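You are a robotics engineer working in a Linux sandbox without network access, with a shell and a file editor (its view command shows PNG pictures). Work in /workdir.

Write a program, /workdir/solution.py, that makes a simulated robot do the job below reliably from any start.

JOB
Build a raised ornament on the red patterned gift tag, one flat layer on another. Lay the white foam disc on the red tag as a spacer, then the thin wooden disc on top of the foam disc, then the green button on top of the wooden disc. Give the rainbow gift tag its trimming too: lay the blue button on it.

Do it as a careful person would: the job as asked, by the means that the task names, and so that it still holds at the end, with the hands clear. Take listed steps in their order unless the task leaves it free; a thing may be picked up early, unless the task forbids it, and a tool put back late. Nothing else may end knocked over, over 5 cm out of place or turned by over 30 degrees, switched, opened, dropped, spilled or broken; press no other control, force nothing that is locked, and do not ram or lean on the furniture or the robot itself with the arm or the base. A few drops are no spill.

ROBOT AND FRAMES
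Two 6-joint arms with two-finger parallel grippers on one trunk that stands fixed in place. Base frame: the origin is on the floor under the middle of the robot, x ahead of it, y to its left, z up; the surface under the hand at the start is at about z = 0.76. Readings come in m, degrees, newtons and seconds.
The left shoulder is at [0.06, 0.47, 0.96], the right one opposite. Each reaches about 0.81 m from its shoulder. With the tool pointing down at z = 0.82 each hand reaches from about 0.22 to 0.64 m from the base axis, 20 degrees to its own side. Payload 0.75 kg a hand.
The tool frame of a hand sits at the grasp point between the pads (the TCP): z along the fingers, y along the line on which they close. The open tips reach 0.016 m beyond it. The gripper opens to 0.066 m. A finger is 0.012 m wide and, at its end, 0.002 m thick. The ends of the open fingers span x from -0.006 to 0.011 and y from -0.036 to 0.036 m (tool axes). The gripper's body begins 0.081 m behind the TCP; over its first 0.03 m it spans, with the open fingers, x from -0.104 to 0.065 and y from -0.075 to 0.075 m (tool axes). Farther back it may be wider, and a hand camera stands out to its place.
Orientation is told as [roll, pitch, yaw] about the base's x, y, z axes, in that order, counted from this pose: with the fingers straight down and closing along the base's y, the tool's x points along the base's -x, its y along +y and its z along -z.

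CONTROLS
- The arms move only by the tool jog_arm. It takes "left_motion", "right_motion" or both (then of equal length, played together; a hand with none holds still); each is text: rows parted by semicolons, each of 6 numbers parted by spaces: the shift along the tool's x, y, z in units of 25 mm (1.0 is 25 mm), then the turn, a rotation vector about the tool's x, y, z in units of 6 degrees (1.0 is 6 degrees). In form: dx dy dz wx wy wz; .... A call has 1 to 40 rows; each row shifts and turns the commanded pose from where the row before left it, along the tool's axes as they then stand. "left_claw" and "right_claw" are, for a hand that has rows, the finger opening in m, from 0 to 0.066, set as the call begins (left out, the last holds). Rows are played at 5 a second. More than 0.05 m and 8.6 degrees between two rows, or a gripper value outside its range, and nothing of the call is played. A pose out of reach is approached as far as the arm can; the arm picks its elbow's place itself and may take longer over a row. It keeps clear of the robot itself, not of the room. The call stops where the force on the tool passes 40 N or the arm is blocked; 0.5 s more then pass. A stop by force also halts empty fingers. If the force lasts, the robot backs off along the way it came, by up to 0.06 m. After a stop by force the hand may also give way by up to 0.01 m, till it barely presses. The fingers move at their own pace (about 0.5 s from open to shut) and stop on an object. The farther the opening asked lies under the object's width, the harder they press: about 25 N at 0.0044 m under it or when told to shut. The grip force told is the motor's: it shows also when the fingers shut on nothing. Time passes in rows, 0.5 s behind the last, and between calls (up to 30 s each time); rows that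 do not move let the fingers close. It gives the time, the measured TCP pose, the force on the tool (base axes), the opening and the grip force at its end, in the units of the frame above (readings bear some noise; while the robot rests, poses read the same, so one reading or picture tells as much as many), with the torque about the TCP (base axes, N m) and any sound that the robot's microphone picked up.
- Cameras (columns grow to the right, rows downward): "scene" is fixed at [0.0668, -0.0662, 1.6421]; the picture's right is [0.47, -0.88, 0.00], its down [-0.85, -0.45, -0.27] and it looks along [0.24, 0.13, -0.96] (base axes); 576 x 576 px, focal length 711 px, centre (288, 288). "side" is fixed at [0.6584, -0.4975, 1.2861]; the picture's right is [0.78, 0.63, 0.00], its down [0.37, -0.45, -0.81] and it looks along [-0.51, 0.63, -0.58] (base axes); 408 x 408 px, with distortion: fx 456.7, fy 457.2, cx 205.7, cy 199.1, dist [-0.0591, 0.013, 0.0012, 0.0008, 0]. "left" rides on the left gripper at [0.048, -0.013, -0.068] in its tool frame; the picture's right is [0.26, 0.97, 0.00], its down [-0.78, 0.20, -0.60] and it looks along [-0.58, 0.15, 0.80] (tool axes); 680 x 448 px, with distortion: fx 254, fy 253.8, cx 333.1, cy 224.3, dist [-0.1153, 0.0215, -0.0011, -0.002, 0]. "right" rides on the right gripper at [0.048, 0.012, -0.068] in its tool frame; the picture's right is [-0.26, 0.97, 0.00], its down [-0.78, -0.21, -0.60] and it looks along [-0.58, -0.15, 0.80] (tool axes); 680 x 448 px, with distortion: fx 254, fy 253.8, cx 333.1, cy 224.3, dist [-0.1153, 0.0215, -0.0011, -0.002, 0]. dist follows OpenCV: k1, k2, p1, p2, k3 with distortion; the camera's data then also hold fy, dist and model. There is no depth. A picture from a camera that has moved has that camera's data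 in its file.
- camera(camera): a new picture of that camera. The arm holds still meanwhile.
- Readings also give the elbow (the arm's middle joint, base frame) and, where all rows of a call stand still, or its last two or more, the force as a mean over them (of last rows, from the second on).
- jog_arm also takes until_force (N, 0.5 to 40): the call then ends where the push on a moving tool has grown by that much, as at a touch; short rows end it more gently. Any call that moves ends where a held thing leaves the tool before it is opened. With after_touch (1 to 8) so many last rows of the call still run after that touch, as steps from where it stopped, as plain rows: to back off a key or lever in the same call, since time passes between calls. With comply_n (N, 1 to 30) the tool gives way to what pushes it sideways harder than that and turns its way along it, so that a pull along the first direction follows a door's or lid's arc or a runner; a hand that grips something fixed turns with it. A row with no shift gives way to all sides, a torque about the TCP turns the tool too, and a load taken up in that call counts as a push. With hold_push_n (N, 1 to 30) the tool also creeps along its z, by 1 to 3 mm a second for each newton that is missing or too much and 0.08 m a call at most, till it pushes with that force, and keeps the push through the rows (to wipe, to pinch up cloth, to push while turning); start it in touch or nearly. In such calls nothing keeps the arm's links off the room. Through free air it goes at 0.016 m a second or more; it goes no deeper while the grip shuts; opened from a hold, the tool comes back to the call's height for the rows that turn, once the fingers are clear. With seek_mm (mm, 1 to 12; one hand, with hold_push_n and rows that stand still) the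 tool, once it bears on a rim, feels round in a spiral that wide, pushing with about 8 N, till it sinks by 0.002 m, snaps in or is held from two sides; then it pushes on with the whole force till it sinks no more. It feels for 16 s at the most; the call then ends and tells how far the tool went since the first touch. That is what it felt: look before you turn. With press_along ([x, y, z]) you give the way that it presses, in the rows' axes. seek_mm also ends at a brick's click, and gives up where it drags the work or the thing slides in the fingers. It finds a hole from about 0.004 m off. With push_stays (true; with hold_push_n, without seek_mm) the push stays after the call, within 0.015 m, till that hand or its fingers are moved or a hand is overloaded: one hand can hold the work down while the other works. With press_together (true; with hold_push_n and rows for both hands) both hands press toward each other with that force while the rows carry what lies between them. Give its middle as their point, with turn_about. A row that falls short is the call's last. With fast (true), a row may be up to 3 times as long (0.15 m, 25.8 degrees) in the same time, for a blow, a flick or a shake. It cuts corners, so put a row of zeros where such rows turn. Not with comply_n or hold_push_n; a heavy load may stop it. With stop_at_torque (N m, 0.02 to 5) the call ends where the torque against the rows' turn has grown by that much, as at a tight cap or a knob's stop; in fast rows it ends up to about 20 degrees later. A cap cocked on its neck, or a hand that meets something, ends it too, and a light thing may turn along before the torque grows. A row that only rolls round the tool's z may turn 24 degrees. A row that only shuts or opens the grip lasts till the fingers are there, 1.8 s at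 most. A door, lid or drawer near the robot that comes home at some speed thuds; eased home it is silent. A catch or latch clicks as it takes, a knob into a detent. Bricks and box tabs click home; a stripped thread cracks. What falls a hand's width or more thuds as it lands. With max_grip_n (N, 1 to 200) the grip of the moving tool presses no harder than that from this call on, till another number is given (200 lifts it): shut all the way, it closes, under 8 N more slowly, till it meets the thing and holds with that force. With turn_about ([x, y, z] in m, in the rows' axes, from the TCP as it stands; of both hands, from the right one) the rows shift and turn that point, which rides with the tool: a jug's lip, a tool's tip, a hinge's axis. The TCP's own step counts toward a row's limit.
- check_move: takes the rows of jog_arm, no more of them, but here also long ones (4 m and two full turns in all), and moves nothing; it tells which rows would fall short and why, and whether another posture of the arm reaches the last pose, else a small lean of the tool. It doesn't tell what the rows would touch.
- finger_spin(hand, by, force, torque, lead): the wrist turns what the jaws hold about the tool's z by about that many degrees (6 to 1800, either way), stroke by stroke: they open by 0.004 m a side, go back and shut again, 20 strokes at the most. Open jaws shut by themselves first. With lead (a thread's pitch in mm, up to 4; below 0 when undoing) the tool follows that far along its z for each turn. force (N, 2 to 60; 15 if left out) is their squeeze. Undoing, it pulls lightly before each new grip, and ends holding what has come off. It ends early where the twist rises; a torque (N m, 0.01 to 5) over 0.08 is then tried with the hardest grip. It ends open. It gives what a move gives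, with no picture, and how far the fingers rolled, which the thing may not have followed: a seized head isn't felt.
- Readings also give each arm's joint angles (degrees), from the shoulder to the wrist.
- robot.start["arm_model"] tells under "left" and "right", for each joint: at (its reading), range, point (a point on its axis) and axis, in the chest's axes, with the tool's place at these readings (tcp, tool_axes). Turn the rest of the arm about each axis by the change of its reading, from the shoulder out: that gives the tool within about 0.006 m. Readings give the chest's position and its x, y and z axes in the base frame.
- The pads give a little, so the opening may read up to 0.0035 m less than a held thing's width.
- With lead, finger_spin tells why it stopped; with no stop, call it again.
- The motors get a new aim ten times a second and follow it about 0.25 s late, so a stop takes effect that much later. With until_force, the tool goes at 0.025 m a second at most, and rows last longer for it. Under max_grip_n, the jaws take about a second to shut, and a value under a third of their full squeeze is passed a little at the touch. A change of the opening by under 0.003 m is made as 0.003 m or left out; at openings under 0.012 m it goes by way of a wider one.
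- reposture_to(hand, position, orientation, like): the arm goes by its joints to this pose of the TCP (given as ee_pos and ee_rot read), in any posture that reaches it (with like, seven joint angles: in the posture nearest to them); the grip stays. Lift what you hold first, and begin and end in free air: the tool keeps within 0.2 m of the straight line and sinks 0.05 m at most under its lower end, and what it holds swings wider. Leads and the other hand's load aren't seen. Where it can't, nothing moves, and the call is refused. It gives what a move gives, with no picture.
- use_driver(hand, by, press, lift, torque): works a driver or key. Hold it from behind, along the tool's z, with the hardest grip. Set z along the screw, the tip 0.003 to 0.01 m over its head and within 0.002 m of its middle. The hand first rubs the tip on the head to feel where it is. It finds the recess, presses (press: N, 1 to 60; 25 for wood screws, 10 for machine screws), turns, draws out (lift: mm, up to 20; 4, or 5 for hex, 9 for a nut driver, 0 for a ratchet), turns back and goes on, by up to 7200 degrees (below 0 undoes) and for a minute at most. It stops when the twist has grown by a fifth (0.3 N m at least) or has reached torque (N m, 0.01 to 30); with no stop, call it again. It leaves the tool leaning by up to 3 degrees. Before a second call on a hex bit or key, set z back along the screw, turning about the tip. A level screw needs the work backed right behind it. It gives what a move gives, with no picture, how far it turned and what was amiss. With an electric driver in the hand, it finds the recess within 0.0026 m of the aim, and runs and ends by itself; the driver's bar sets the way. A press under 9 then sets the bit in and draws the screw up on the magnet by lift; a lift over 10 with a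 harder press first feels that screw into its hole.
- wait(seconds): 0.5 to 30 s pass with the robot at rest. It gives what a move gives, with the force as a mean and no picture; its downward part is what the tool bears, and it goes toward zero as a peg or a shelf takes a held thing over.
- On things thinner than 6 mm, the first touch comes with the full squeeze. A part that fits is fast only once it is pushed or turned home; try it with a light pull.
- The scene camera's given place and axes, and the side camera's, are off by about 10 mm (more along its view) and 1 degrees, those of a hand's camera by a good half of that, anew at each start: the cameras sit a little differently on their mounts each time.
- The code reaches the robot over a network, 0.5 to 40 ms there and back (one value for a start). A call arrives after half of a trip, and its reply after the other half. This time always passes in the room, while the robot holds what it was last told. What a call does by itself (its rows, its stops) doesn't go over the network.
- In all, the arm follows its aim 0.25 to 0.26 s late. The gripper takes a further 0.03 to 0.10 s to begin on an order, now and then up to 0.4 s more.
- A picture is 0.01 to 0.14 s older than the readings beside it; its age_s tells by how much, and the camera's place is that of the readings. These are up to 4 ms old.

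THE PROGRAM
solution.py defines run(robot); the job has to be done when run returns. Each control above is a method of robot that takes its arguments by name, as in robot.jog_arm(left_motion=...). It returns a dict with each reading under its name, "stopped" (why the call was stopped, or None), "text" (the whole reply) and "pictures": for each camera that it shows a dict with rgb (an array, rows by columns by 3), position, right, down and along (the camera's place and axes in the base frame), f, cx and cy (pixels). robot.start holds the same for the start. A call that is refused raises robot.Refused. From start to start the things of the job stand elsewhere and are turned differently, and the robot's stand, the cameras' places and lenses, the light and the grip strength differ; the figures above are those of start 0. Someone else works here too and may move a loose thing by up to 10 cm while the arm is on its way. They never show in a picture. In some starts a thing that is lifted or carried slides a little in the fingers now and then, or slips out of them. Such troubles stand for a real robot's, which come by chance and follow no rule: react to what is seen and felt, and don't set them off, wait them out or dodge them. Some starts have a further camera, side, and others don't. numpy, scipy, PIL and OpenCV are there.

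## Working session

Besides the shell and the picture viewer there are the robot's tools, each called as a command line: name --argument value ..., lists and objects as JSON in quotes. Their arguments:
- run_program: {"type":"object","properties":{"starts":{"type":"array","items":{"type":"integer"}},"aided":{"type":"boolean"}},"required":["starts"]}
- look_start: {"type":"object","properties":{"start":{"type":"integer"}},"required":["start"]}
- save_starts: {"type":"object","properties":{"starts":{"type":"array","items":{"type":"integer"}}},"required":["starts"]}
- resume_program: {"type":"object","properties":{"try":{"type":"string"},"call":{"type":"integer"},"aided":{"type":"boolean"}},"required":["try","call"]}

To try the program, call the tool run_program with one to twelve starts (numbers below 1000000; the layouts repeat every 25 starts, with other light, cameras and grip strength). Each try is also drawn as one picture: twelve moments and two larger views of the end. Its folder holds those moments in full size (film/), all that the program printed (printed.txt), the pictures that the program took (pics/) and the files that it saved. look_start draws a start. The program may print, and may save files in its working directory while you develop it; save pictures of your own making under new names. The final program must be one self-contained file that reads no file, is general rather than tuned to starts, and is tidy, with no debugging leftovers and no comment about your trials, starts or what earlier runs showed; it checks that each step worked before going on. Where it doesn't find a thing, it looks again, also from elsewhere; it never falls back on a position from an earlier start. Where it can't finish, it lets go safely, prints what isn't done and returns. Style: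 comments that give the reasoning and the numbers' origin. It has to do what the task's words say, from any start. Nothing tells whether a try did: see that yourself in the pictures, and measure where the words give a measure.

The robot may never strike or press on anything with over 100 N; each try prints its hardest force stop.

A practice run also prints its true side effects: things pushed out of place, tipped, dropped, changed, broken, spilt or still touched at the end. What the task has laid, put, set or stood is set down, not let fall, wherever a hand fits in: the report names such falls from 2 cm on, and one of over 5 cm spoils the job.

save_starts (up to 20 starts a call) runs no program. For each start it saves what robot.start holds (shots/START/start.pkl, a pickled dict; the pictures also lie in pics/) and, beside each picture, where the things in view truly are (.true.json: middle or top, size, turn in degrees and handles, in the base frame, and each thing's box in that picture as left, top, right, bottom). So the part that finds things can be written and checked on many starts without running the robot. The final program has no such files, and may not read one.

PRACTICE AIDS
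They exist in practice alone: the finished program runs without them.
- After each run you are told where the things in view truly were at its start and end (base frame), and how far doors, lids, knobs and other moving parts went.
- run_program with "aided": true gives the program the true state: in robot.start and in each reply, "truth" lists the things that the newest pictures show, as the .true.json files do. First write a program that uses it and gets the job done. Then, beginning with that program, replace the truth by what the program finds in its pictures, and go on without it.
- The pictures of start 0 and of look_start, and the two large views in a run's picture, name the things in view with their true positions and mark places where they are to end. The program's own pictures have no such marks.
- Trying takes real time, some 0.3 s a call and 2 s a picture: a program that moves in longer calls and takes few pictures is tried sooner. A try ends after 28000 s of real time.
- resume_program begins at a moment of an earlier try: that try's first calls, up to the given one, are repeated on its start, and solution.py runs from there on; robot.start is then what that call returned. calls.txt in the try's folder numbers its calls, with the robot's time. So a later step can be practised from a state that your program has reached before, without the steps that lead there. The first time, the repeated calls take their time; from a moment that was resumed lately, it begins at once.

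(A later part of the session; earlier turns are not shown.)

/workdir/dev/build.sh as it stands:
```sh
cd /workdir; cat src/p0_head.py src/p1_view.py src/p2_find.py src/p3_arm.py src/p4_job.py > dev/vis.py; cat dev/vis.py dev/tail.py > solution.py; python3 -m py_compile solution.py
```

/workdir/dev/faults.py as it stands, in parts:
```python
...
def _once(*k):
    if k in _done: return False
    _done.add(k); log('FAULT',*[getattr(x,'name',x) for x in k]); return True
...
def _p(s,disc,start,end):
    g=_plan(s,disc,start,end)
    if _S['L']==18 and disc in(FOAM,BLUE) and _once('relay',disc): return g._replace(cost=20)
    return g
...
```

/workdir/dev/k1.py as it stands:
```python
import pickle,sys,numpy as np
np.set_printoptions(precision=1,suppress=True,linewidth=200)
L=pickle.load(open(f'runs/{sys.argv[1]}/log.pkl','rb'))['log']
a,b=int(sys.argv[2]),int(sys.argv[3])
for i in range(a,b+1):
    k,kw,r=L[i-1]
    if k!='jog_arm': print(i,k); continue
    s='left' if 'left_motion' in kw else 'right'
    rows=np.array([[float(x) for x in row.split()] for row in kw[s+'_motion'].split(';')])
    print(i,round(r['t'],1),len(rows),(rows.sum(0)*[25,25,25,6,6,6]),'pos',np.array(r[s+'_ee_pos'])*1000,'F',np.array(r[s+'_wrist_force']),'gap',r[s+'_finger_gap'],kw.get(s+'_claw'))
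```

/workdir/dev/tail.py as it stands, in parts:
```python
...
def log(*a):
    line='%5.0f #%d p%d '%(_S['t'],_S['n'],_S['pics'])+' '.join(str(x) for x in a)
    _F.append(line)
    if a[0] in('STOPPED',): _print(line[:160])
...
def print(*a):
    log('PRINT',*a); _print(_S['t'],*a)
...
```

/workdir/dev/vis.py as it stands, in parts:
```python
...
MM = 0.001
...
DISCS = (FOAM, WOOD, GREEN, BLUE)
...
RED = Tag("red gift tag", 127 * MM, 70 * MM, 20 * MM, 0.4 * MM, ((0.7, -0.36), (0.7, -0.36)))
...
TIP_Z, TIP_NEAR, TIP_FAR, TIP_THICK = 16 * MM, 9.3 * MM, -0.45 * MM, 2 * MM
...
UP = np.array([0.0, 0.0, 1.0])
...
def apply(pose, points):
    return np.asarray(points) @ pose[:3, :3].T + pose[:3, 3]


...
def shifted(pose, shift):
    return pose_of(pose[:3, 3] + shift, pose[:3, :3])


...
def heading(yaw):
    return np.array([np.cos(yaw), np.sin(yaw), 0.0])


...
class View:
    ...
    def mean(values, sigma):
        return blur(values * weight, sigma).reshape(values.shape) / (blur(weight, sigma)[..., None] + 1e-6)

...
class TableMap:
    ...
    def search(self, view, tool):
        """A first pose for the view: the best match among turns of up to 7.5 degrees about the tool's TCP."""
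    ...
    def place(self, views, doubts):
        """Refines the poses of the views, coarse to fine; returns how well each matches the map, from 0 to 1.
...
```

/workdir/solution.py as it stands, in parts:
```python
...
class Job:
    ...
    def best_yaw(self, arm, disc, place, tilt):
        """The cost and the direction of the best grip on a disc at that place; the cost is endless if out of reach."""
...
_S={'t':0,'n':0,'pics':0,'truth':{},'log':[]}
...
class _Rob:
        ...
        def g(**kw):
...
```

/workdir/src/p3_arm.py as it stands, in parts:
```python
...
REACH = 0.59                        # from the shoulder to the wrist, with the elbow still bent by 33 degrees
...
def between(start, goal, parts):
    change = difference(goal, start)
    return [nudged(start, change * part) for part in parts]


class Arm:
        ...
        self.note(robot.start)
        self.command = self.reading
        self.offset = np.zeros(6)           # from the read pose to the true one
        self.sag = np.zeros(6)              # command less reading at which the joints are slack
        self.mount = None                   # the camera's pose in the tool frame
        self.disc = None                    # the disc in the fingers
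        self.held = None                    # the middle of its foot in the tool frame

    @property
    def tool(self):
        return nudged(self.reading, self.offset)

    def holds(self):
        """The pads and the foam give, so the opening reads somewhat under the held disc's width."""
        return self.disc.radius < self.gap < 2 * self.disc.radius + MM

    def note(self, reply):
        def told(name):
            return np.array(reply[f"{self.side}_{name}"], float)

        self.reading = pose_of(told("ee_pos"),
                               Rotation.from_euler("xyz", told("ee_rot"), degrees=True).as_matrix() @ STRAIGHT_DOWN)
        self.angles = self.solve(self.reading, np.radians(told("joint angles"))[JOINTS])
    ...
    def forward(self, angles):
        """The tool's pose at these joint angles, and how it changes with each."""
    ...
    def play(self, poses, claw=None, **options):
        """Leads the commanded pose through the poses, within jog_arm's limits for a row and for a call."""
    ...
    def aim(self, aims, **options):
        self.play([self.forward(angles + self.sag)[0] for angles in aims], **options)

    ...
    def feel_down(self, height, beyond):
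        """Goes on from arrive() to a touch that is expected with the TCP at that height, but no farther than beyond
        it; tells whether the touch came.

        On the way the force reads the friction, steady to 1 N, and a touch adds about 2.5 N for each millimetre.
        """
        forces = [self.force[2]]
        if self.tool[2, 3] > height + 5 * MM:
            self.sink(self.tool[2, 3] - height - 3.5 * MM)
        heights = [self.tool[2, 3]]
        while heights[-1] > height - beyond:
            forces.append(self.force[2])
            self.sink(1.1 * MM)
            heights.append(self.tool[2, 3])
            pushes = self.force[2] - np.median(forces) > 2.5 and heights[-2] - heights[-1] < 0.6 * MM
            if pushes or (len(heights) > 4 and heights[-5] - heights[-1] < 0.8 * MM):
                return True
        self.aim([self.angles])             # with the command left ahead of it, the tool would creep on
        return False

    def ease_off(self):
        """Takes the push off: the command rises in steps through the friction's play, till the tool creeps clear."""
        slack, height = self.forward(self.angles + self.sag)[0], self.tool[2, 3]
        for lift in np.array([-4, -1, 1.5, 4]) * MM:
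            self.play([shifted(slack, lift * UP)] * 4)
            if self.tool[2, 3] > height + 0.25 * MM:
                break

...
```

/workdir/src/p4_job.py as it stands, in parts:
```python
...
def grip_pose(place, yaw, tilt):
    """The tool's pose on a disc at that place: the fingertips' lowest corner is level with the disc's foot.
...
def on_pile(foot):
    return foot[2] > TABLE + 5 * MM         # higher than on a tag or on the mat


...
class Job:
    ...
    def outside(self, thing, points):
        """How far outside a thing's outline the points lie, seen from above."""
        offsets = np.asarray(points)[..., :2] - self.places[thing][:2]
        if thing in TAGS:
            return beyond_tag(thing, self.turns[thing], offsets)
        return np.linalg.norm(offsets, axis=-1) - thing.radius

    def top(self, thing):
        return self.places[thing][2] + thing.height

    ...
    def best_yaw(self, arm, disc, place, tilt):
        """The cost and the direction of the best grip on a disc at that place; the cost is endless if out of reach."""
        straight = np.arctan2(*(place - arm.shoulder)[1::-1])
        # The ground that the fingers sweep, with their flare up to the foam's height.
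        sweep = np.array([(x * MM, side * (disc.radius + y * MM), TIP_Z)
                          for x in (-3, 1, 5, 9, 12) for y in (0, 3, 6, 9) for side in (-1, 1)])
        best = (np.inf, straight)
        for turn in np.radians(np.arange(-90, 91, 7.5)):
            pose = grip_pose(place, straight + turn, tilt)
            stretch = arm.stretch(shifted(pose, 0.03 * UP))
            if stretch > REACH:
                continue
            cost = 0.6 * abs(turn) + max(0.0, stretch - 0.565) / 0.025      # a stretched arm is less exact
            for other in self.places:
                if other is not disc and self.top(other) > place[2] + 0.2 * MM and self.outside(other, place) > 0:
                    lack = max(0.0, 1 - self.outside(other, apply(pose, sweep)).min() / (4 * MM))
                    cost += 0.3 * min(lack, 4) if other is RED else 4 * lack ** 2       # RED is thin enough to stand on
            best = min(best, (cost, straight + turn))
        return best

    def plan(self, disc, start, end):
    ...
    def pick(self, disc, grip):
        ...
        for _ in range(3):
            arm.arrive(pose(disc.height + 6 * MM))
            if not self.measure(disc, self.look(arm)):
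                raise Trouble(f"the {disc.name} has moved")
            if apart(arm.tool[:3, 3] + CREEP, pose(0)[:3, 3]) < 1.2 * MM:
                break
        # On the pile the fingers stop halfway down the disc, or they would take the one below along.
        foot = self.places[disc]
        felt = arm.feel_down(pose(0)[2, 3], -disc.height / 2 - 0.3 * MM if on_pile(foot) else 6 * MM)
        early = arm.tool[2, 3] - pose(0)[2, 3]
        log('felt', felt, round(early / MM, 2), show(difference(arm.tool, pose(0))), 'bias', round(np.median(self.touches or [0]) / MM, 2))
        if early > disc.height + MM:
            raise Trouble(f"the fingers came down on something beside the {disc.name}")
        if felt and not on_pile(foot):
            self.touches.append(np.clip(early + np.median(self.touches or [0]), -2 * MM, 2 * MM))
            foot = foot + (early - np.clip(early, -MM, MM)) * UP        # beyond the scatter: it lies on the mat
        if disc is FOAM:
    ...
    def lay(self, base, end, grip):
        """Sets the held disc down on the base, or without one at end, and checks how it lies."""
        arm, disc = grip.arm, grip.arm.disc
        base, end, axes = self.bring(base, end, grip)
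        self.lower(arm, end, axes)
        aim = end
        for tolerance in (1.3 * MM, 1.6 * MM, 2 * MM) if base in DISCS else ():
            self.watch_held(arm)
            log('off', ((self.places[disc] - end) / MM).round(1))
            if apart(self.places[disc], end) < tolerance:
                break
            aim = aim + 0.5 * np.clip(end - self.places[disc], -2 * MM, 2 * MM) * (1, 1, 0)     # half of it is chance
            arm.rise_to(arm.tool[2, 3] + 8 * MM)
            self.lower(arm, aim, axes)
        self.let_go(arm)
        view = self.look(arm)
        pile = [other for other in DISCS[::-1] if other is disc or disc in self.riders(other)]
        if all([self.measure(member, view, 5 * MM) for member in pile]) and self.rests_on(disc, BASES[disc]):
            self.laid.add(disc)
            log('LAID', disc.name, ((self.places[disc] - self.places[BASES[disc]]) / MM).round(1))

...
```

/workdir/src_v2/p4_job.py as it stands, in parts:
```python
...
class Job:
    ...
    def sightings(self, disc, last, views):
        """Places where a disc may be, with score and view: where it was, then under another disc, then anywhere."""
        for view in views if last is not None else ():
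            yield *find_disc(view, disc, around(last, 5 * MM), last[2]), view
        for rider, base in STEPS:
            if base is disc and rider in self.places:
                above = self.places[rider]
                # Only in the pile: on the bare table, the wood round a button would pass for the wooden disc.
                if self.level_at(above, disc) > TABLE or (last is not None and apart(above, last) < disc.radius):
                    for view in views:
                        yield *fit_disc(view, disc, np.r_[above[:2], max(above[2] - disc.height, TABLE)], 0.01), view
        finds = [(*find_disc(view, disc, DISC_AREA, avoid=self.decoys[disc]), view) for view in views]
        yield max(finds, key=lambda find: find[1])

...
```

```bash
cd /workdir; python3 dev/k1.py 015_start17 88 98; echo; python3 dev/k1.py 015_start24 160 175; cat > dev/k3.py <<'E'
import re,glob,numpy as np,sys
np.set_printoptions(precision=2,suppress=True,linewidth=200)
R={}
for d in sorted(sum((glob.glob(f'runs/{p}_start*') for p in sys.argv[1:]),[])):
    side=None
    for l in open(d+'/log.txt'):
        m=re.search(r'plan (.*) (left|right) \S+ \[(.*)\]',l)
        if m: side=m[2]; tilt,py,ly=map(float,m[3].split()); n=0
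        m=re.search(r'(lowered|felt) (True|False) [^\[]*\[([^\]]*)\]',l)
        if m:
            v=np.array(m[3].split(),float); o=1 if side=='left' else -1
            k=(m[1],m[2],'first' if n==0 else 'again',side)
            if m[1]=='lowered': n+=1
            R.setdefault(k,[]).append([v[0],v[1]*o,v[2]])
for k in sorted(R): a=np.array(R[k]); print(k,len(a),a.mean(0),a.std(0))
E
python3 dev/k3.py 013 014 015
```

```text
88 157.8 6 [ 6.6  2.7 15.8 -0.3  0.3  0.1] pos [ 335.6 -109.6  793. ] F [2.  2.4 5.3] gap 0.0239 None
89 159.5 6 [ 1.4  0.7  1.1 -0.3  0.1 -0. ] pos [ 336.6 -110.6  791.2] F [3.  2.6 5.9] gap 0.0239 None
90 161.3 6 [ 1.3  1.6 -0.3 -0.1 -0.  -0. ] pos [ 334.2 -110.9  790.1] F [ 0.4 -1.3  5.2] gap 0.0239 None
91 162.1 1 [-0.1  0.1  1.8  0.   0.   0. ] pos [ 333.3 -111.3  787.9] F [-1.5 -4.7  3.9] gap 0.0239 None
92 162.8 1 [-0.   0.1  1.1  0.   0.   0. ] pos [ 332.8 -111.5  786.4] F [-3.3 -7.1  3.5] gap 0.0239 None
93 163.5 1 [-0.   0.1  1.1  0.   0.   0. ] pos [ 332.2 -111.9  784.7] F [-3.7 -7.   4.8] gap 0.0239 None
94 164.2 1 [-2.  -2.1 -8.7  0.3 -0.4 -0.1] pos [ 332.1 -113.1  785. ] F [ -6.5 -10.   -1.1] gap 0.0239 None
95 camera
96 165.8 4 [ 1.4 -1.1 -8.3  0.2  0.5 -0.1] pos [ 332.6 -112.9  792.5] F [ 2.6  3.7 -1.9] gap 0.0239 None
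97 167.1 6 [-1.8  2.6 12.1 -0.4 -0.   0.2] pos [ 341.5 -111.   799.7] F [-0.2 -2.6 -1.1] gap 0.0 None
98 168.2 2 [0. 0. 0. 0. 0. 0.] pos [ 340.7 -110.6  799.8] F [-6.5 -7.7 -0.4] gap 0.04 0.04

160 256.7 1 [-0.1  0.   3.4  0.   0.   0. ] pos [311.1 -75.3 792.7] F [ 1.4 -0.1  6.6] gap 0.0144 None
161 257.4 1 [-0.   0.   1.1  0.   0.   0. ] pos [311.2 -74.9 791.8] F [1.6 3.5 5.1] gap 0.0144 None
162 258.1 1 [-0.   0.   1.1  0.   0.   0. ] pos [311.1 -75.  790.3] F [1.5 2.7 5.6] gap 0.0144 None
163 258.8 1 [ -4.3  -2.3 -10.    0.2  -1.   -0.2] pos [310.3 -76.3 790.5] F [-6.3 -7.4 -1.1] gap 0.0144 None
164 camera
165 260.4 4 [ 1.7 -0.1 -8.3  0.1  0.4 -0. ] pos [310.4 -78.6 796.2] F [ 1.1  0.7 -2.9] gap 0.0144 None
166 262.3 6 [ 2.4  3.  12.8 -0.2  0.6  0.4] pos [311.7 -73.6 794.8] F [1.  0.1 5.5] gap 0.0144 None
167 263.1 1 [-0.   0.   1.1  0.   0.   0. ] pos [310.8 -74.3 793.4] F [-1.6 -3.   3.8] gap 0.0144 None
168 263.8 1 [-0.   0.   1.1  0.   0.   0. ] pos [310.6 -74.4 793.1] F [ 1.  -0.4  4.8] gap 0.0144 None
169 264.5 1 [-0.   0.   1.1  0.   0.   0. ] pos [310.1 -75.  790.7] F [-2.9 -3.1  4.3] gap 0.0144 None
170 265.2 1 [-2.4 -1.9 -9.5  0.2 -0.5 -0.2] pos [309.  -77.1 790.6] F [-4.4 -7.  -2. ] gap 0.0144 None
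171 camera
172 266.8 4 [ 2.5 -0.3 -7.9 -0.   0.7 -0. ] pos [308.6 -78.  797.4] F [ 5.3 11.1 -2.1] gap 0.0144 None
173 268.5 6 [-0.3  1.6 13.2 -0.3 -0.   0.1] pos [314.4 -73.4 796.2] F [3.1 2.4 6.8] gap 0.0144 None
174 270.4 6 [ 1.5  1.2 -0.1 -0.1 -0.   0. ] pos [315.4 -73.1 801. ] F [1.5 3.1 1.1] gap 0.0 None
175 271.9 2 [0. 0. 0. 0. 0. 0.] pos [315.5 -73.2 800.9] F [2.5 3.4 0.3] gap 0.04 0.04
('felt', 'False', 'first', 'right') 4 [0.4  0.98 1.7 ] [0.49 0.84 0.59]
('felt', 'True', 'first', 'left') 44 [0.   0.1  0.07] [0.67 0.63 0.73]
('felt', 'True', 'first', 'right') 75 [-0.01  0.08  0.01] [0.61 0.66 0.78]
('lowered', 'False', 'again', 'left') 15 [-0.17  1.15  0.94] [0.87 1.26 2.04]
('lowered', 'False', 'again', 'right') 41 [-0.18  1.21  0.56] [0.8  0.79 0.73]
('lowered', 'False', 'first', 'left') 11 [-0.08  1.02  0.66] [0.92 0.83 0.66]
('lowered', 'False', 'first', 'right') 43 [-0.48  1.32  0.72] [0.7  0.76 0.64]
('lowered', 'True', 'first', 'left') 29 [ 0.06 -0.01 -0.82] [0.74 0.88 0.74]
('lowered', 'True', 'first', 'right') 24 [ 0.1  -0.03 -1.29] [0.62 0.55 1.6 ]
```

```bash
cd /workdir; python3 - <<'E'
def sub(path,a,b):
    s=open(path).read(); assert s.count(a)==1,(path,a,s.count(a)); open(path,'w').write(s.replace(a,b))
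sub('src/p3_arm.py','''        self.aim([self.angles])             # with the command left ahead of it, the tool would creep on
''','''        # With the command left ahead, the tool would creep on; halfway back, it is in the middle of the friction's play.
        self.play(between(self.command, self.slack, [0.55]))
''')
sub('src/p3_arm.py','''        slack, height = self.forward(self.angles + self.sag)[0], self.tool[2, 3]
''','''        slack, height = self.slack, self.tool[2, 3]
''')
sub('src/p3_arm.py','''    def holds(self):
''','''    @property
    def slack(self):
        """The command that asks for no move."""
        return self.forward(self.angles + self.sag)[0]

    def holds(self):
''')
sub('src/p4_job.py','''        # The ground that the fingers sweep, with their flare up to the foam's height.
        sweep = np.array([(x * MM, side * (disc.radius + y * MM), TIP_Z)
                          for x in (-3, 1, 5, 9, 12) for y in (0, 3, 6, 9) for side in (-1, 1)])
        best = (np.inf, straight)
        for turn in np.radians(np.arange(-90, 91, 7.5)):
            pose = grip_pose(place, straight + turn, tilt)
            stretch = arm.stretch(shifted(pose, 0.03 * UP))
            if stretch > REACH:
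                continue
            cost = 0.6 * abs(turn) + max(0.0, stretch - 0.565) / 0.025      # a stretched arm is less exact
            for other in self.places:
                if other is not disc and self.top(other) > place[2] + 0.2 * MM and self.outside(other, place) > 0:
                    lack = max(0.0, 1 - self.outside(other, apply(pose, sweep)).min() / (4 * MM))
                    cost += 0.3 * min(lack, 4) if other is RED else 4 * lack ** 2       # RED is thin enough to stand on
            best = min(best, (cost, straight + turn))
        return best
''','''        # The ground that the fingers sweep (across and along their closing), with their flare up to the foam's height.
        sweep = np.array([(x * MM, side * (disc.radius + y * MM))
                          for x in (-8, -4, 0, 4, 8) for y in (0, 3, 6, 9) for side in (-1, 1)])
        best = (np.inf, straight)
        for yaw in straight + np.radians(np.arange(-90, 91, 7.5)):
            stretch = arm.stretch(shifted(grip_pose(place, yaw, tilt), 0.03 * UP))
            if stretch > REACH:
                continue
            closing = heading(yaw + np.pi / 2)
            cost = 0.6 * abs(yaw - straight) + max(0.0, stretch - 0.565) / 0.025    # a stretched arm is less exact
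            for other in self.places.keys() - {disc}:
                if self.outside(other, place) < 0:
                    if other in DISCS:      # one finger would meet an off-centre disc of the pile first, and push it off
                        cost += max(0.0, abs((place - self.places[other]) @ closing) / (2 * MM) - 1.5)
                elif self.top(other) > place[2] + 0.2 * MM:
                    lack = max(0.0, 1 - self.outside(other, place + sweep @ [heading(yaw), closing]).min() / (4 * MM))
                    cost += 0.3 * min(lack, 4) if other is RED else 4 * lack ** 2       # RED is thin enough to stand on
            best = min(best, (cost, yaw))
        return best
''')
sub('src/p4_job.py','(1.3 * MM, 1.6 * MM, 2 * MM)','(1.6 * MM, 2 * MM, 2.4 * MM)')
sub('src/p4_job.py','-disc.height / 2 - 0.3 * MM if on_pile(foot)','-disc.height / 2 if on_pile(foot)')
E
sed -i 's/in STEPS/in BASES.items()/' dev/g1.py; sh dev/build.sh; cat dev/g1.py | head -30; cd dev && python3 g1.py 2>&1 | tail -30
```

```text
import sys;sys.path.insert(0,'dev')
import lib,numpy as np
from vis import *
N={FOAM:"spare dauber foam",WOOD:"wooden disc",GREEN:"green button",BLUE:"blue button",RED:"red gift tag",RAINBOW:"rainbow gift tag"}
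class R: pass
for s in range(25):
    r=R();r.start=lib.start(s);T=lib.truth(s)
    j=Job(r)
    for t,n in N.items():
        j.places[t]=np.r_[T[n]['centre'][:2],TABLE]
    j.turns[RED]=np.radians(T[N[RED]]['yaw']+93);j.turns[RAINBOW]=np.radians(T[N[RAINBOW]]['yaw']+91)
    out=[]
    for d,b in BASES.items():
        e=j.spot_on(b,d);g=j.plan(d,j.places[d],e)
        st=[g.arm.stretch(grip_pose(p,y,g.tilt)) for p,y in((j.places[d],g.pick_yaw),(e,g.lay_yaw))]
        out.append('%s c%4.1f t%2.0f s%.3f %.3f'%(g.arm.side[0],g.cost,np.degrees(g.tilt),*st))
        j.places[d]=e;j.laid.add(d)
    print('%2d'%s,' | '.join(out), max(T[N[d]]['centre'][2]-d.height/2 for d in DISCS).__round__(4), len(T))
 0 l c 1.3 t 8 s0.530 0.575 | l c 1.3 t 8 s0.504 0.575 | r c 0.0 t 0 s0.490 0.462 | l c 0.0 t 0 s0.545 0.394 0.76 16
 1 r c 0.0 t 0 s0.450 0.546 | l c 1.5 t12 s0.553 0.567 | r c 0.0 t 0 s0.441 0.547 | l c 0.0 t 0 s0.488 0.401 0.76 16
 2 r c 1.0 t 8 s0.499 0.568 | l c 1.2 t 8 s0.573 0.525 | r c 1.0 t 8 s0.502 0.568 | l c 0.0 t 0 s0.550 0.390 0.76 16
 3 r c 0.0 t 0 s0.492 0.498 | r c 0.0 t 0 s0.534 0.499 | r c 0.0 t 0 s0.416 0.499 | l c 0.0 t 0 s0.556 0.481 0.76 16
 4 r c 1.7 t12 s0.572 0.411 | r c 0.0 t 0 s0.515 0.455 | r c 0.0 t 0 s0.549 0.455 | l c 0.0 t 0 s0.543 0.494 0.76 12
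 5 r c 0.0 t 0 s0.531 0.479 | l c 3.4 t20 s0.496 0.574 | r c 0.0 t 0 s0.387 0.480 | l c 0.0 t 0 s0.454 0.393 0.76 16
 6 r c 0.0 t 0 s0.561 0.437 | r c 0.0 t 0 s0.455 0.437 | r c 0.0 t 0 s0.416 0.437 | l c 0.1 t 0 s0.567 0.481 0.76 16
 7 r c 0.0 t 0 s0.513 0.435 | r c 0.0 t 0 s0.531 0.435 | r c 0.2 t 0 s0.478 0.435 | r c 1.3 t 8 s0.537 0.575 0.76 16
 8 r c 0.5 t 4 s0.566 0.522 | r c 1.7 t12 s0.574 0.493 | r c 0.0 t 0 s0.534 0.536 | l c 0.0 t 0 s0.496 0.437 0.76 13
 9 r c 0.7 t 4 s0.571 0.447 | l c 1.3 t 8 s0.574 0.559 | r c 0.0 t 0 s0.512 0.462 | l c 0.0 t 0 s0.473 0.433 0.76 16
10 r c 1.2 t 8 s0.572 0.462 | r c 0.0 t 0 s0.549 0.491 | r c 0.0 t 0 s0.456 0.491 | l c 0.0 t 0 s0.437 0.491 0.76 15
11 r c 0.4 t 4 s0.561 0.445 | r c 0.4 t 4 s0.564 0.445 | r c 0.0 t 0 s0.425 0.460 | l c 0.5 t 4 s0.567 0.470 0.76 14
12 r c 0.0 t 0 s0.531 0.515 | r c 1.5 t12 s0.568 0.471 | r c 0.0 t 0 s0.439 0.515 | l c 0.0 t 0 s0.522 0.525 0.76 16
13 r c 0.3 t 0 s0.544 0.571 | l c 2.0 t12 s0.519 0.577 | r c 0.3 t 0 s0.561 0.572 | l c 0.0 t 0 s0.548 0.525 0.76 8
14 r c 0.1 t 0 s0.539 0.565 | r c 2.1 t12 s0.582 0.522 | r c 0.1 t 0 s0.467 0.566 | l c 0.4 t 4 s0.561 0.452 0.76 12
15 r c 0.1 t 0 s0.484 0.557 | l c 0.8 t 8 s0.556 0.561 | r c 0.0 t 0 s0.470 0.557 | l c 0.2 t 0 s0.461 0.497 0.76 11
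16 r c 0.0 t 0 s0.505 0.530 | l c 0.5 t 4 s0.567 0.479 | r c 0.0 t 0 s0.468 0.531 | l c 0.0 t 0 s0.452 0.462 0.76 16
17 r c 0.2 t 0 s0.569 0.455 | r c 0.0 t 0 s0.483 0.455 | r c 0.0 t 0 s0.420 0.455 | l c 0.0 t 0 s0.539 0.485 0.76 12
18 r c 0.0 t 0 s0.560 0.434 | r c 0.0 t 0 s0.538 0.434 | r c 0.0 t 0 s0.550 0.435 | l c 0.0 t 0 s0.563 0.457 0.76 13
19 r c 0.0 t 0 s0.503 0.548 | r c 0.0 t 0 s0.552 0.548 | l c 1.6 t12 s0.572 0.491 | l c 0.2 t 0 s0.569 0.487 0.76 10
20 l c 2.5 t16 s0.530 0.576 | l c 2.5 t16 s0.458 0.576 | r c 0.0 t 0 s0.526 0.471 | l c 0.0 t 0 s0.453 0.423 0.76 16
21 r c 0.0 t 0 s0.548 0.564 | l c 0.0 t 0 s0.527 0.500 | r c 0.1 t 0 s0.529 0.564 | l c 0.0 t 0 s0.408 0.449 0.76 16
22 r c 0.0 t 0 s0.522 0.561 | l c 2.3 t16 s0.558 0.571 | r c 1.0 t 8 s0.568 0.532 | l c 0.0 t 0 s0.521 0.431 0.76 11
23 r c 0.2 t 0 s0.569 0.469 | r c 0.2 t 0 s0.569 0.469 | r c 0.0 t 0 s0.498 0.470 | l c 0.0 t 0 s0.493 0.460 0.76 9
24 r c 0.0 t 0 s0.545 0.478 | r c 0.3 t 0 s0.570 0.478 | r c 0.5 t 0 s0.521 0.478 | l c 0.0 t 0 s0.491 0.400 0.76 16
```

```bash
cd /workdir; python3 - <<'E'
s=open('dev/faults.py').read()
s=s.replace("_RED={","_RED={0:(0.298,-0.08),1:(0.388,-0.039),2:(0.383,0.026),")
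s=s.replace('''    if _S['L']==18 and''','''    if _S['L'] in(0,1,2) and _once('tilt',disc):
        t=np.radians({0:32,1:28,2:32}[_S['L']]); a=g.arm
        if _S['L']==2: t=np.radians(24)
        return g._replace(tilt=t,pick_yaw=s.best_yaw(a,disc,start,t)[1],lay_yaw=s.best_yaw(a,disc,end,t)[1])
    if _S['L']==18 and''')
open('dev/faults.py','w').write(s)
E
sh dev/build.sh; cat dev/faults.py >> solution.py; python3 -m py_compile solution.py && echo ok
```

```text
ok
```

run_program --starts '[0,1,2,20,24]' --aided true

```text
start 0: the program ran to its end; ended at 524 s after 344 calls; force stops 3, the hardest at 40 N; side effects: none; picture: runs/016_start0/film.png
truly, at the start (base frame, m): spare dauber foam middle [0.439, 0.065, 0.763], turned 106.0 degrees; red gift tag middle [0.298, -0.08, 0.76], turned -168.0 degrees; wooden disc middle [0.374, 0.045, 0.762], turned 102.0 degrees; green button middle [0.443, -0.172, 0.761], turned 140.0 degrees; blue button middle [0.458, 0.105, 0.761], turned 61.0 degrees; rainbow gift tag middle [0.324, 0.184, 0.761], turned -41.0 degrees; gem picker pen middle [0.561, -0.26, 0.765], turned 83.0 degrees; tweezer leg middle [0.571, -0.313, 0.764], turned to -0.0 degrees (shut 0.0, open 5.0); steel tweezers middle [0.562, -0.318, 0.764], turned 177.0 degrees; glue cap middle [0.665, -0.24, 0.77], turned -90.0 degrees; craft mat middle [0.665, 0.0, 0.761], turned -90.0 degrees; gold glitter word middle [0.72, -0.15, 0.763], turned -90.0 degrees; green blank tag middle [0.555, 0.462, 0.76], turned -96.0 degrees; craft glue bottle middle [0.724, -0.03, 0.774], turned -90.0 degrees; white blank tag middle [0.705, 0.268, 0.76], turned -87.0 degrees; gold gem box lid middle [0.673, -0.375, 0.776], turned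 to -0.0 degrees (shut 0.0, open 150.0)
truly, at the end (base frame, m): spare dauber foam middle [0.285, -0.071, 0.764], turned 90.0 degrees; red gift tag middle [0.294, -0.08, 0.76], turned -168.0 degrees; wooden disc middle [0.284, -0.07, 0.769], turned 123.0 degrees; green button middle [0.284, -0.071, 0.773], turned -137.0 degrees; blue button middle [0.325, 0.185, 0.764], turned 57.0 degrees; rainbow gift tag middle [0.324, 0.184, 0.761], turned -41.0 degrees; craft mat middle [0.665, 0.0, 0.761], turned -90.0 degrees; steel tweezers middle [0.562, -0.318, 0.764], turned 177.0 degrees; craft glue bottle middle [0.724, -0.03, 0.774], turned -90.0 degrees; vellum backing middle [0.72, 0.11, 0.762], turned -90.0 degrees; gold glitter word middle [0.72, -0.15, 0.763], turned -90.0 degrees; glue cap middle [0.665, -0.24, 0.77], turned -90.0 degrees; gold gem box lid middle [0.673, -0.375, 0.776], turned to -0.0 degrees (shut 0.0, open 150.0); gold gem box middle [0.675, -0.375, 0.768], turned -104.0 degrees; white blank tag middle [0.705, 0.268, 0.76], turned -87.0 degrees; embossing folder lid middle [0.589, -0.704, 0.798], turned to -0.0 degrees (shut 0.0, open 115.0)
truly, parts that move: tweezer leg turns from 0 (shut) to 5 (open) degrees: -0 at the start, -0 to -0 on the way, -0 at the end; gold gem box lid turns from 0 (shut) to 150 (open) degrees: -0 at the start, -0 to -0 on the way, -0 at the end; heat tool switch slides from 0 (shut) to 10 (open) mm: -0 at the start, -0 to -0 on the way, -0 at the end; embossing folder lid turns from 0 (shut) to 115 (open) degrees: -0 at the start, -0 to -0 on the way, -0 at the end; press bed slides from 0 (shut) to 210 (open) mm: 0 at the start, 0 to 0 on the way, 0 at the end; silver gem box lid turns from 0 (shut) to 150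 (open) degrees: -0 at the start, -0 to -0 on the way, -0 at the end; hole punch lever turns from 0 (shut) to 21 (open) degrees: -0 at the start, -0 to -0 on the way, -0 at the end
121.5 A move failed: the fingers came down on something beside the wooden disc.
193.3 A move failed: the green button isn't in the fingers.
342.4 A move failed: the arm doesn't get to its pose.
  357 #220 p49 STOPPED stopped in row 19 (right hand): the force on the tool passed its limit at 40 N (the readings are from after the stop) (hand on the other 
357.4 A move failed: stopped in row 19 (right hand): the force on the tool passed its limit at 40 N (the readings are from after the stop) (hand on the other arm); the commanded pose is now the measured one.
  361 #221 p49 STOPPED stopped in row 14 (left hand): the force on the tool passed its limit at 40 N (the readings are from after the stop) (hand on the other a
360.7 A move failed: stopped in row 14 (left hand): the force on the tool passed its limit at 40 N (the readings are from after the stop) (hand on the other arm); the commanded pose is now the measured one.
384.1 A move failed: the wooden disc has moved.
  506 #325 p69 STOPPED stopped in row 23 (left hand): the force on the tool passed its limit at 40 N (the readings are from after the stop); the commanded pose 
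505.9 A move failed: stopped in row 23 (left hand): the force on the tool passed its limit at 40 N (the readings are from after the stop); the commanded pose is now the measured one.
516.8 A move failed: the blue button isn't where it was seen.
523.5 Not done: the blue button doesn't lie on the rainbow gift tag.
cpu 67 s

start 1: the program ran to its end; ended at 473 s after 329 calls; force stops 0; side effects: blue button was dropped, not set down; picture: runs/016_start1/film.png
truly, at the start (base frame, m): spare dauber foam middle [0.347, -0.129, 0.763], turned 45.0 degrees; red gift tag middle [0.388, -0.039, 0.76], turned -75.0 degrees; wooden disc middle [0.454, 0.029, 0.762], turned -105.0 degrees; green button middle [0.374, -0.167, 0.761], turned -53.0 degrees; blue button middle [0.408, 0.135, 0.761], turned 120.0 degrees; rainbow gift tag middle [0.307, 0.16, 0.761], turned -170.0 degrees; gem picker pen middle [0.561, -0.31, 0.765], turned 83.0 degrees; tweezer leg middle [0.571, -0.363, 0.764], turned to -0.0 degrees (shut 0.0, open 5.0); craft mat middle [0.665, -0.05, 0.761], turned -90.0 degrees; glue cap middle [0.665, -0.29, 0.77], turned -90.0 degrees; craft glue bottle middle [0.724, -0.08, 0.774], turned -90.0 degrees; gold glitter word middle [0.72, -0.2, 0.763], turned -90.0 degrees; gold gem box lid middle [0.673, -0.425, 0.776], turned to -0.0 degrees (shut 0.0, open 150.0); triangular gem tray middle [0.735, -0.343, 0.764], turned -78.0 degrees; green blank tag middle [0.555, 0.412, 0.76], turned -96.0 degrees; gold gem box middle [0.675, -0.425, 0.768], turned -104.0 degrees
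truly, at the end (base frame, m): spare dauber foam middle [0.388, -0.041, 0.764], turned 46.0 degrees; red gift tag middle [0.388, -0.04, 0.76], turned -75.0 degrees; wooden disc middle [0.387, -0.038, 0.769], turned -114.0 degrees; green button middle [0.387, -0.039, 0.773], turned -53.0 degrees; blue button middle [0.963, 0.17, 0.761], turned -155.0 degrees; rainbow gift tag middle [0.307, 0.16, 0.761], turned -170.0 degrees; steel tweezers middle [0.562, -0.368, 0.764], turned 177.0 degrees; tweezer leg middle [0.571, -0.363, 0.764], turned to -0.0 degrees (shut 0.0, open 5.0); gem picker pen middle [0.561, -0.31, 0.765], turned 83.0 degrees; gold gem box lid middle [0.673, -0.425, 0.776], turned to -0.0 degrees (shut 0.0, open 150.0); gold gem box middle [0.675, -0.425, 0.768], turned -104.0 degrees; glue cap middle [0.665, -0.29, 0.77], turned -90.0 degrees; triangular gem tray middle [0.735, -0.343, 0.764], turned -78.0 degrees; silver gem box lid middle [0.743, -0.428, 0.776], turned to -0.0 degrees (shut 0.0, open 150.0); embossing folder lid middle [0.589, -0.754, 0.798], turned to -0.0 degrees (shut 0.0, open 115.0); silver gem box middle [0.745, -0.428, 0.768], turned -84.0 degrees
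truly, parts that move: tweezer leg turns from 0 (shut) to 5 (open) degrees: -0 at the start, -0 to -0 on the way, -0 at the end; gold gem box lid turns from 0 (shut) to 150 (open) degrees: -0 at the start, -0 to -0 on the way, -0 at the end; heat tool switch slides from 0 (shut) to 10 (open) mm: -0 at the start, -0 to -0 on the way, -0 at the end; silver gem box lid turns from 0 (shut) to 150 (open) degrees: -0 at the start, -0 to -0 on the way, -0 at the end; embossing folder lid turns from 0 (shut) to 115 (open) degrees: -0 at the start, -0 to -0 on the way, -0 at the end
254.0 A move failed: the arm doesn't get to its pose.
264.3 A move failed: the arm doesn't get to its pose.
  268 #182 p34 STOPPED stopped in row 1 (left hand): the arm was blocked (arm near the robot's body); the commanded pose is now the measured one
268.0 A move failed: stopped in row 1 (left hand): the arm was blocked (arm near the robot's body); the commanded pose is now the measured one.
294.1 A move failed: the blue button isn't found.
319.5 A move failed: the blue button isn't found.
344.8 A move failed: the blue button isn't found.
370.0 A move failed: the blue button isn't found.
395.5 A move failed: the blue button isn't found.
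420.9 A move failed: the blue button isn't found.
446.2 A move failed: the blue button isn't found.
471.6 A move failed: the blue button isn't found.
472.5 Not done: the blue button doesn't lie on the rainbow gift tag.
cpu 88 s

start 2: the program ran to its end; ended at 280 s after 195 calls; force stops 0; side effects: none; picture: runs/016_start2/film.png
truly, at the start (base frame, m): spare dauber foam middle [0.415, -0.086, 0.763], turned -138.0 degrees; red gift tag middle [0.383, 0.026, 0.76], turned 15.0 degrees; wooden disc middle [0.504, 0.07, 0.762], turned -114.0 degrees; green button middle [0.466, -0.135, 0.761], turned -114.0 degrees; blue button middle [0.488, 0.133, 0.761], turned 62.0 degrees; rainbow gift tag middle [0.333, 0.198, 0.761], turned 127.0 degrees; gem picker pen middle [0.611, -0.26, 0.765], turned 83.0 degrees; tweezer leg middle [0.621, -0.313, 0.764], turned to -0.0 degrees (shut 0.0, open 5.0); steel tweezers middle [0.612, -0.318, 0.764], turned 177.0 degrees; glue cap middle [0.715, -0.24, 0.77], turned -90.0 degrees; green blank tag middle [0.605, 0.462, 0.76], turned -96.0 degrees; craft mat middle [0.715, 0.0, 0.761], turned -90.0 degrees; white blank tag middle [0.755, 0.268, 0.76], turned -87.0 degrees; cream blank tag middle [0.75, 0.342, 0.76], turned -94.0 degrees; gold glitter word middle [0.77, -0.15, 0.763], turned -90.0 degrees; clear mounting tape middle [0.776, 0.199, 0.765], turned -90.0 degrees
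truly, at the end (base frame, m): spare dauber foam middle [0.385, 0.026, 0.764], turned -129.0 degrees; red gift tag middle [0.383, 0.026, 0.76], turned 15.0 degrees; wooden disc middle [0.385, 0.026, 0.769], turned -125.0 degrees; green button middle [0.385, 0.024, 0.773], turned -109.0 degrees; blue button middle [0.332, 0.195, 0.764], turned 59.0 degrees; rainbow gift tag middle [0.333, 0.198, 0.761], turned 127.0 degrees; green blank tag middle [0.605, 0.462, 0.76], turned -96.0 degrees; blue blank tag middle [0.61, 0.538, 0.76], turned -85.0 degrees; gem picker pen middle [0.611, -0.26, 0.765], turned 83.0 degrees; gold gem box lid middle [0.723, -0.375, 0.776], turned to -0.0 degrees (shut 0.0, open 150.0); gold gem box middle [0.725, -0.375, 0.768], turned -104.0 degrees; embossing folder lid middle [0.639, -0.704, 0.798], turned to -0.0 degrees (shut 0.0, open 115.0); press bed middle [0.64, -0.705, 0.791], slid to 0.0 (shut 0.0, open 0.21); pink ink pad lid middle [0.735, 0.51, 0.774], turned -86.0 degrees; pink ink pad middle [0.735, 0.51, 0.767], turned -86.0 degrees; embossing heat tool middle [0.609, 0.737, 0.787], turned -82.0 degrees
truly, parts that move: tweezer leg turns from 0 (shut) to 5 (open) degrees: -0 at the start, -0 to -0 on the way, -0 at the end; gold gem box lid turns from 0 (shut) to 150 (open) degrees: -0 at the start, -0 to -0 on the way, -0 at the end; embossing folder lid turns from 0 (shut) to 115 (open) degrees: -0 at the start, -0 to -0 on the way, -0 at the end; press bed slides from 0 (shut) to 210 (open) mm: 0 at the start, 0 to 0 on the way, 0 at the end
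cpu 39 s

start 20: the program ran to its end; ended at 430 s after 279 calls; force stops 0; side effects: none; picture: runs/016_start20/film.png
truly, at the start (base frame, m): spare dauber foam middle [0.463, 0.048, 0.763], turned -166.0 degrees; red gift tag middle [0.337, -0.095, 0.76], turned -148.0 degrees; wooden disc middle [0.465, 0.158, 0.762], turned 21.0 degrees; green button middle [0.435, -0.108, 0.761], turned -97.0 degrees; blue button middle [0.389, 0.166, 0.761], turned -32.0 degrees; rainbow gift tag middle [0.295, 0.124, 0.761], turned 36.0 degrees; gem picker pen middle [0.561, -0.26, 0.765], turned 83.0 degrees; green blank tag middle [0.555, 0.462, 0.76], turned -96.0 degrees; tweezer leg middle [0.571, -0.313, 0.764], turned to -0.0 degrees (shut 0.0, open 5.0); steel tweezers middle [0.562, -0.318, 0.764], turned 177.0 degrees; cream blank tag middle [0.7, 0.342, 0.76], turned -94.0 degrees; white blank tag middle [0.705, 0.268, 0.76], turned -87.0 degrees; glue cap middle [0.665, -0.24, 0.77], turned -90.0 degrees; blue blank tag middle [0.56, 0.538, 0.76], turned -85.0 degrees; craft mat middle [0.665, 0.0, 0.761], turned -90.0 degrees; brown blank tag middle [0.708, 0.418, 0.76], turned -88.0 degrees
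truly, at the end (base frame, m): spare dauber foam middle [0.335, -0.104, 0.764], turned -178.0 degrees; red gift tag middle [0.337, -0.095, 0.76], turned -148.0 degrees; wooden disc middle [0.334, -0.105, 0.769], turned -44.0 degrees; green button middle [0.333, -0.107, 0.773], turned -139.0 degrees; blue button middle [0.293, 0.125, 0.764], turned -45.0 degrees; rainbow gift tag middle [0.295, 0.124, 0.761], turned 36.0 degrees; green blank tag middle [0.555, 0.462, 0.76], turned -96.0 degrees; blue blank tag middle [0.56, 0.538, 0.76], turned -85.0 degrees; steel tweezers middle [0.562, -0.318, 0.764], turned 177.0 degrees; tweezer leg middle [0.571, -0.313, 0.764], turned to -0.0 degrees (shut 0.0, open 5.0); gem picker pen middle [0.561, -0.26, 0.765], turned 83.0 degrees; gold gem box lid middle [0.673, -0.375, 0.776], turned to -0.0 degrees (shut 0.0, open 150.0); gold gem box middle [0.675, -0.375, 0.768], turned -104.0 degrees; embossing folder lid middle [0.589, -0.704, 0.798], turned to -0.0 degrees (shut 0.0, open 115.0); press bed middle [0.59, -0.705, 0.791], slid to 0.0 (shut 0.0, open 0.21); cream blank tag middle [0.7, 0.342, 0.76], turned -94.0 degrees
truly, parts that move: tweezer leg turns from 0 (shut) to 5 (open) degrees: -0 at the start, -0 to -0 on the way, -0 at the end; gold gem box lid turns from 0 (shut) to 150 (open) degrees: -0 at the start, -0 to -0 on the way, -0 at the end; embossing folder lid turns from 0 (shut) to 115 (open) degrees: -0 at the start, -0 to -0 on the way, -0 at the end; press bed slides from 0 (shut) to 210 (open) mm: 0 at the start, 0 to 0 on the way, 0 at the end; silver gem box lid turns from 0 (shut) to 150 (open) degrees: -0 at the start, -0 to -0 on the way, -0 at the end
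205.1 A move failed: the wooden disc isn't in the fingers.
cpu 52 s

start 24: the program ran to its end; ended at 330 s after 212 calls; force stops 0; side effects: none; picture: runs/016_start24/film.png
truly, at the start (base frame, m): spare dauber foam middle [0.451, -0.097, 0.763], turned -131.0 degrees; red gift tag middle [0.314, -0.071, 0.76], turned 89.0 degrees; wooden disc middle [0.423, -0.037, 0.762], turned 14.0 degrees; green button middle [0.39, -0.071, 0.761], turned 7.0 degrees; blue button middle [0.459, 0.192, 0.761], turned -101.0 degrees; rainbow gift tag middle [0.346, 0.198, 0.761], turned -121.0 degrees; gem picker pen middle [0.562, -0.209, 0.765], turned 83.0 degrees; tweezer leg middle [0.571, -0.263, 0.764], turned to -0.0 degrees (shut 0.0, open 5.0); steel tweezers middle [0.562, -0.267, 0.764], turned 177.0 degrees; glue cap middle [0.665, -0.19, 0.77], turned -90.0 degrees; gold gem box lid middle [0.673, -0.325, 0.776], turned to -0.0 degrees (shut 0.0, open 150.0); gold glitter word middle [0.72, -0.1, 0.763], turned -90.0 degrees; gold gem box middle [0.675, -0.325, 0.768], turned -104.0 degrees; craft mat middle [0.665, 0.05, 0.761], turned -90.0 degrees; triangular gem tray middle [0.735, -0.243, 0.764], turned -78.0 degrees; craft glue bottle middle [0.724, 0.02, 0.774], turned -90.0 degrees
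truly, at the end (base frame, m): spare dauber foam middle [0.315, -0.073, 0.764], turned -115.0 degrees; red gift tag middle [0.314, -0.071, 0.76], turned 89.0 degrees; wooden disc middle [0.315, -0.074, 0.769], turned 67.0 degrees; green button middle [0.315, -0.076, 0.773], turned 103.0 degrees; blue button middle [0.347, 0.2, 0.764], turned -111.0 degrees; rainbow gift tag middle [0.346, 0.198, 0.761], turned -121.0 degrees; green blank tag middle [0.555, 0.512, 0.76], turned -96.0 degrees; blue blank tag middle [0.56, 0.588, 0.76], turned -85.0 degrees; steel tweezers middle [0.562, -0.267, 0.764], turned 177.0 degrees; tweezer leg middle [0.571, -0.263, 0.764], turned to -0.0 degrees (shut 0.0, open 5.0); gem picker pen middle [0.562, -0.209, 0.765], turned 83.0 degrees; embossing folder lid middle [0.589, -0.654, 0.798], turned to -0.0 degrees (shut 0.0, open 115.0); press bed middle [0.59, -0.655, 0.791], slid to 0.0 (shut 0.0, open 0.21); gold gem box lid middle [0.673, -0.325, 0.776], turned to -0.0 degrees (shut 0.0, open 150.0); gold gem box middle [0.675, -0.325, 0.768], turned -104.0 degrees; cream blank tag middle [0.7, 0.392, 0.76], turned -94.0 degrees
truly, parts that move: tweezer leg turns from 0 (shut) to 5 (open) degrees: -0 at the start, -0 to -0 on the way, -0 at the end; gold gem box lid turns from 0 (shut) to 150 (open) degrees: -0 at the start, -0 to -0 on the way, -0 at the end; embossing folder lid turns from 0 (shut) to 115 (open) degrees: -0 at the start, -0 to -0 on the way, -0 at the end; press bed slides from 0 (shut) to 210 (open) mm: 0 at the start, 0 to 0 on the way, 0 at the end
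144.1 A move failed: injected slip.
226.5 A move failed: injected slip.
cpu 46 s
```

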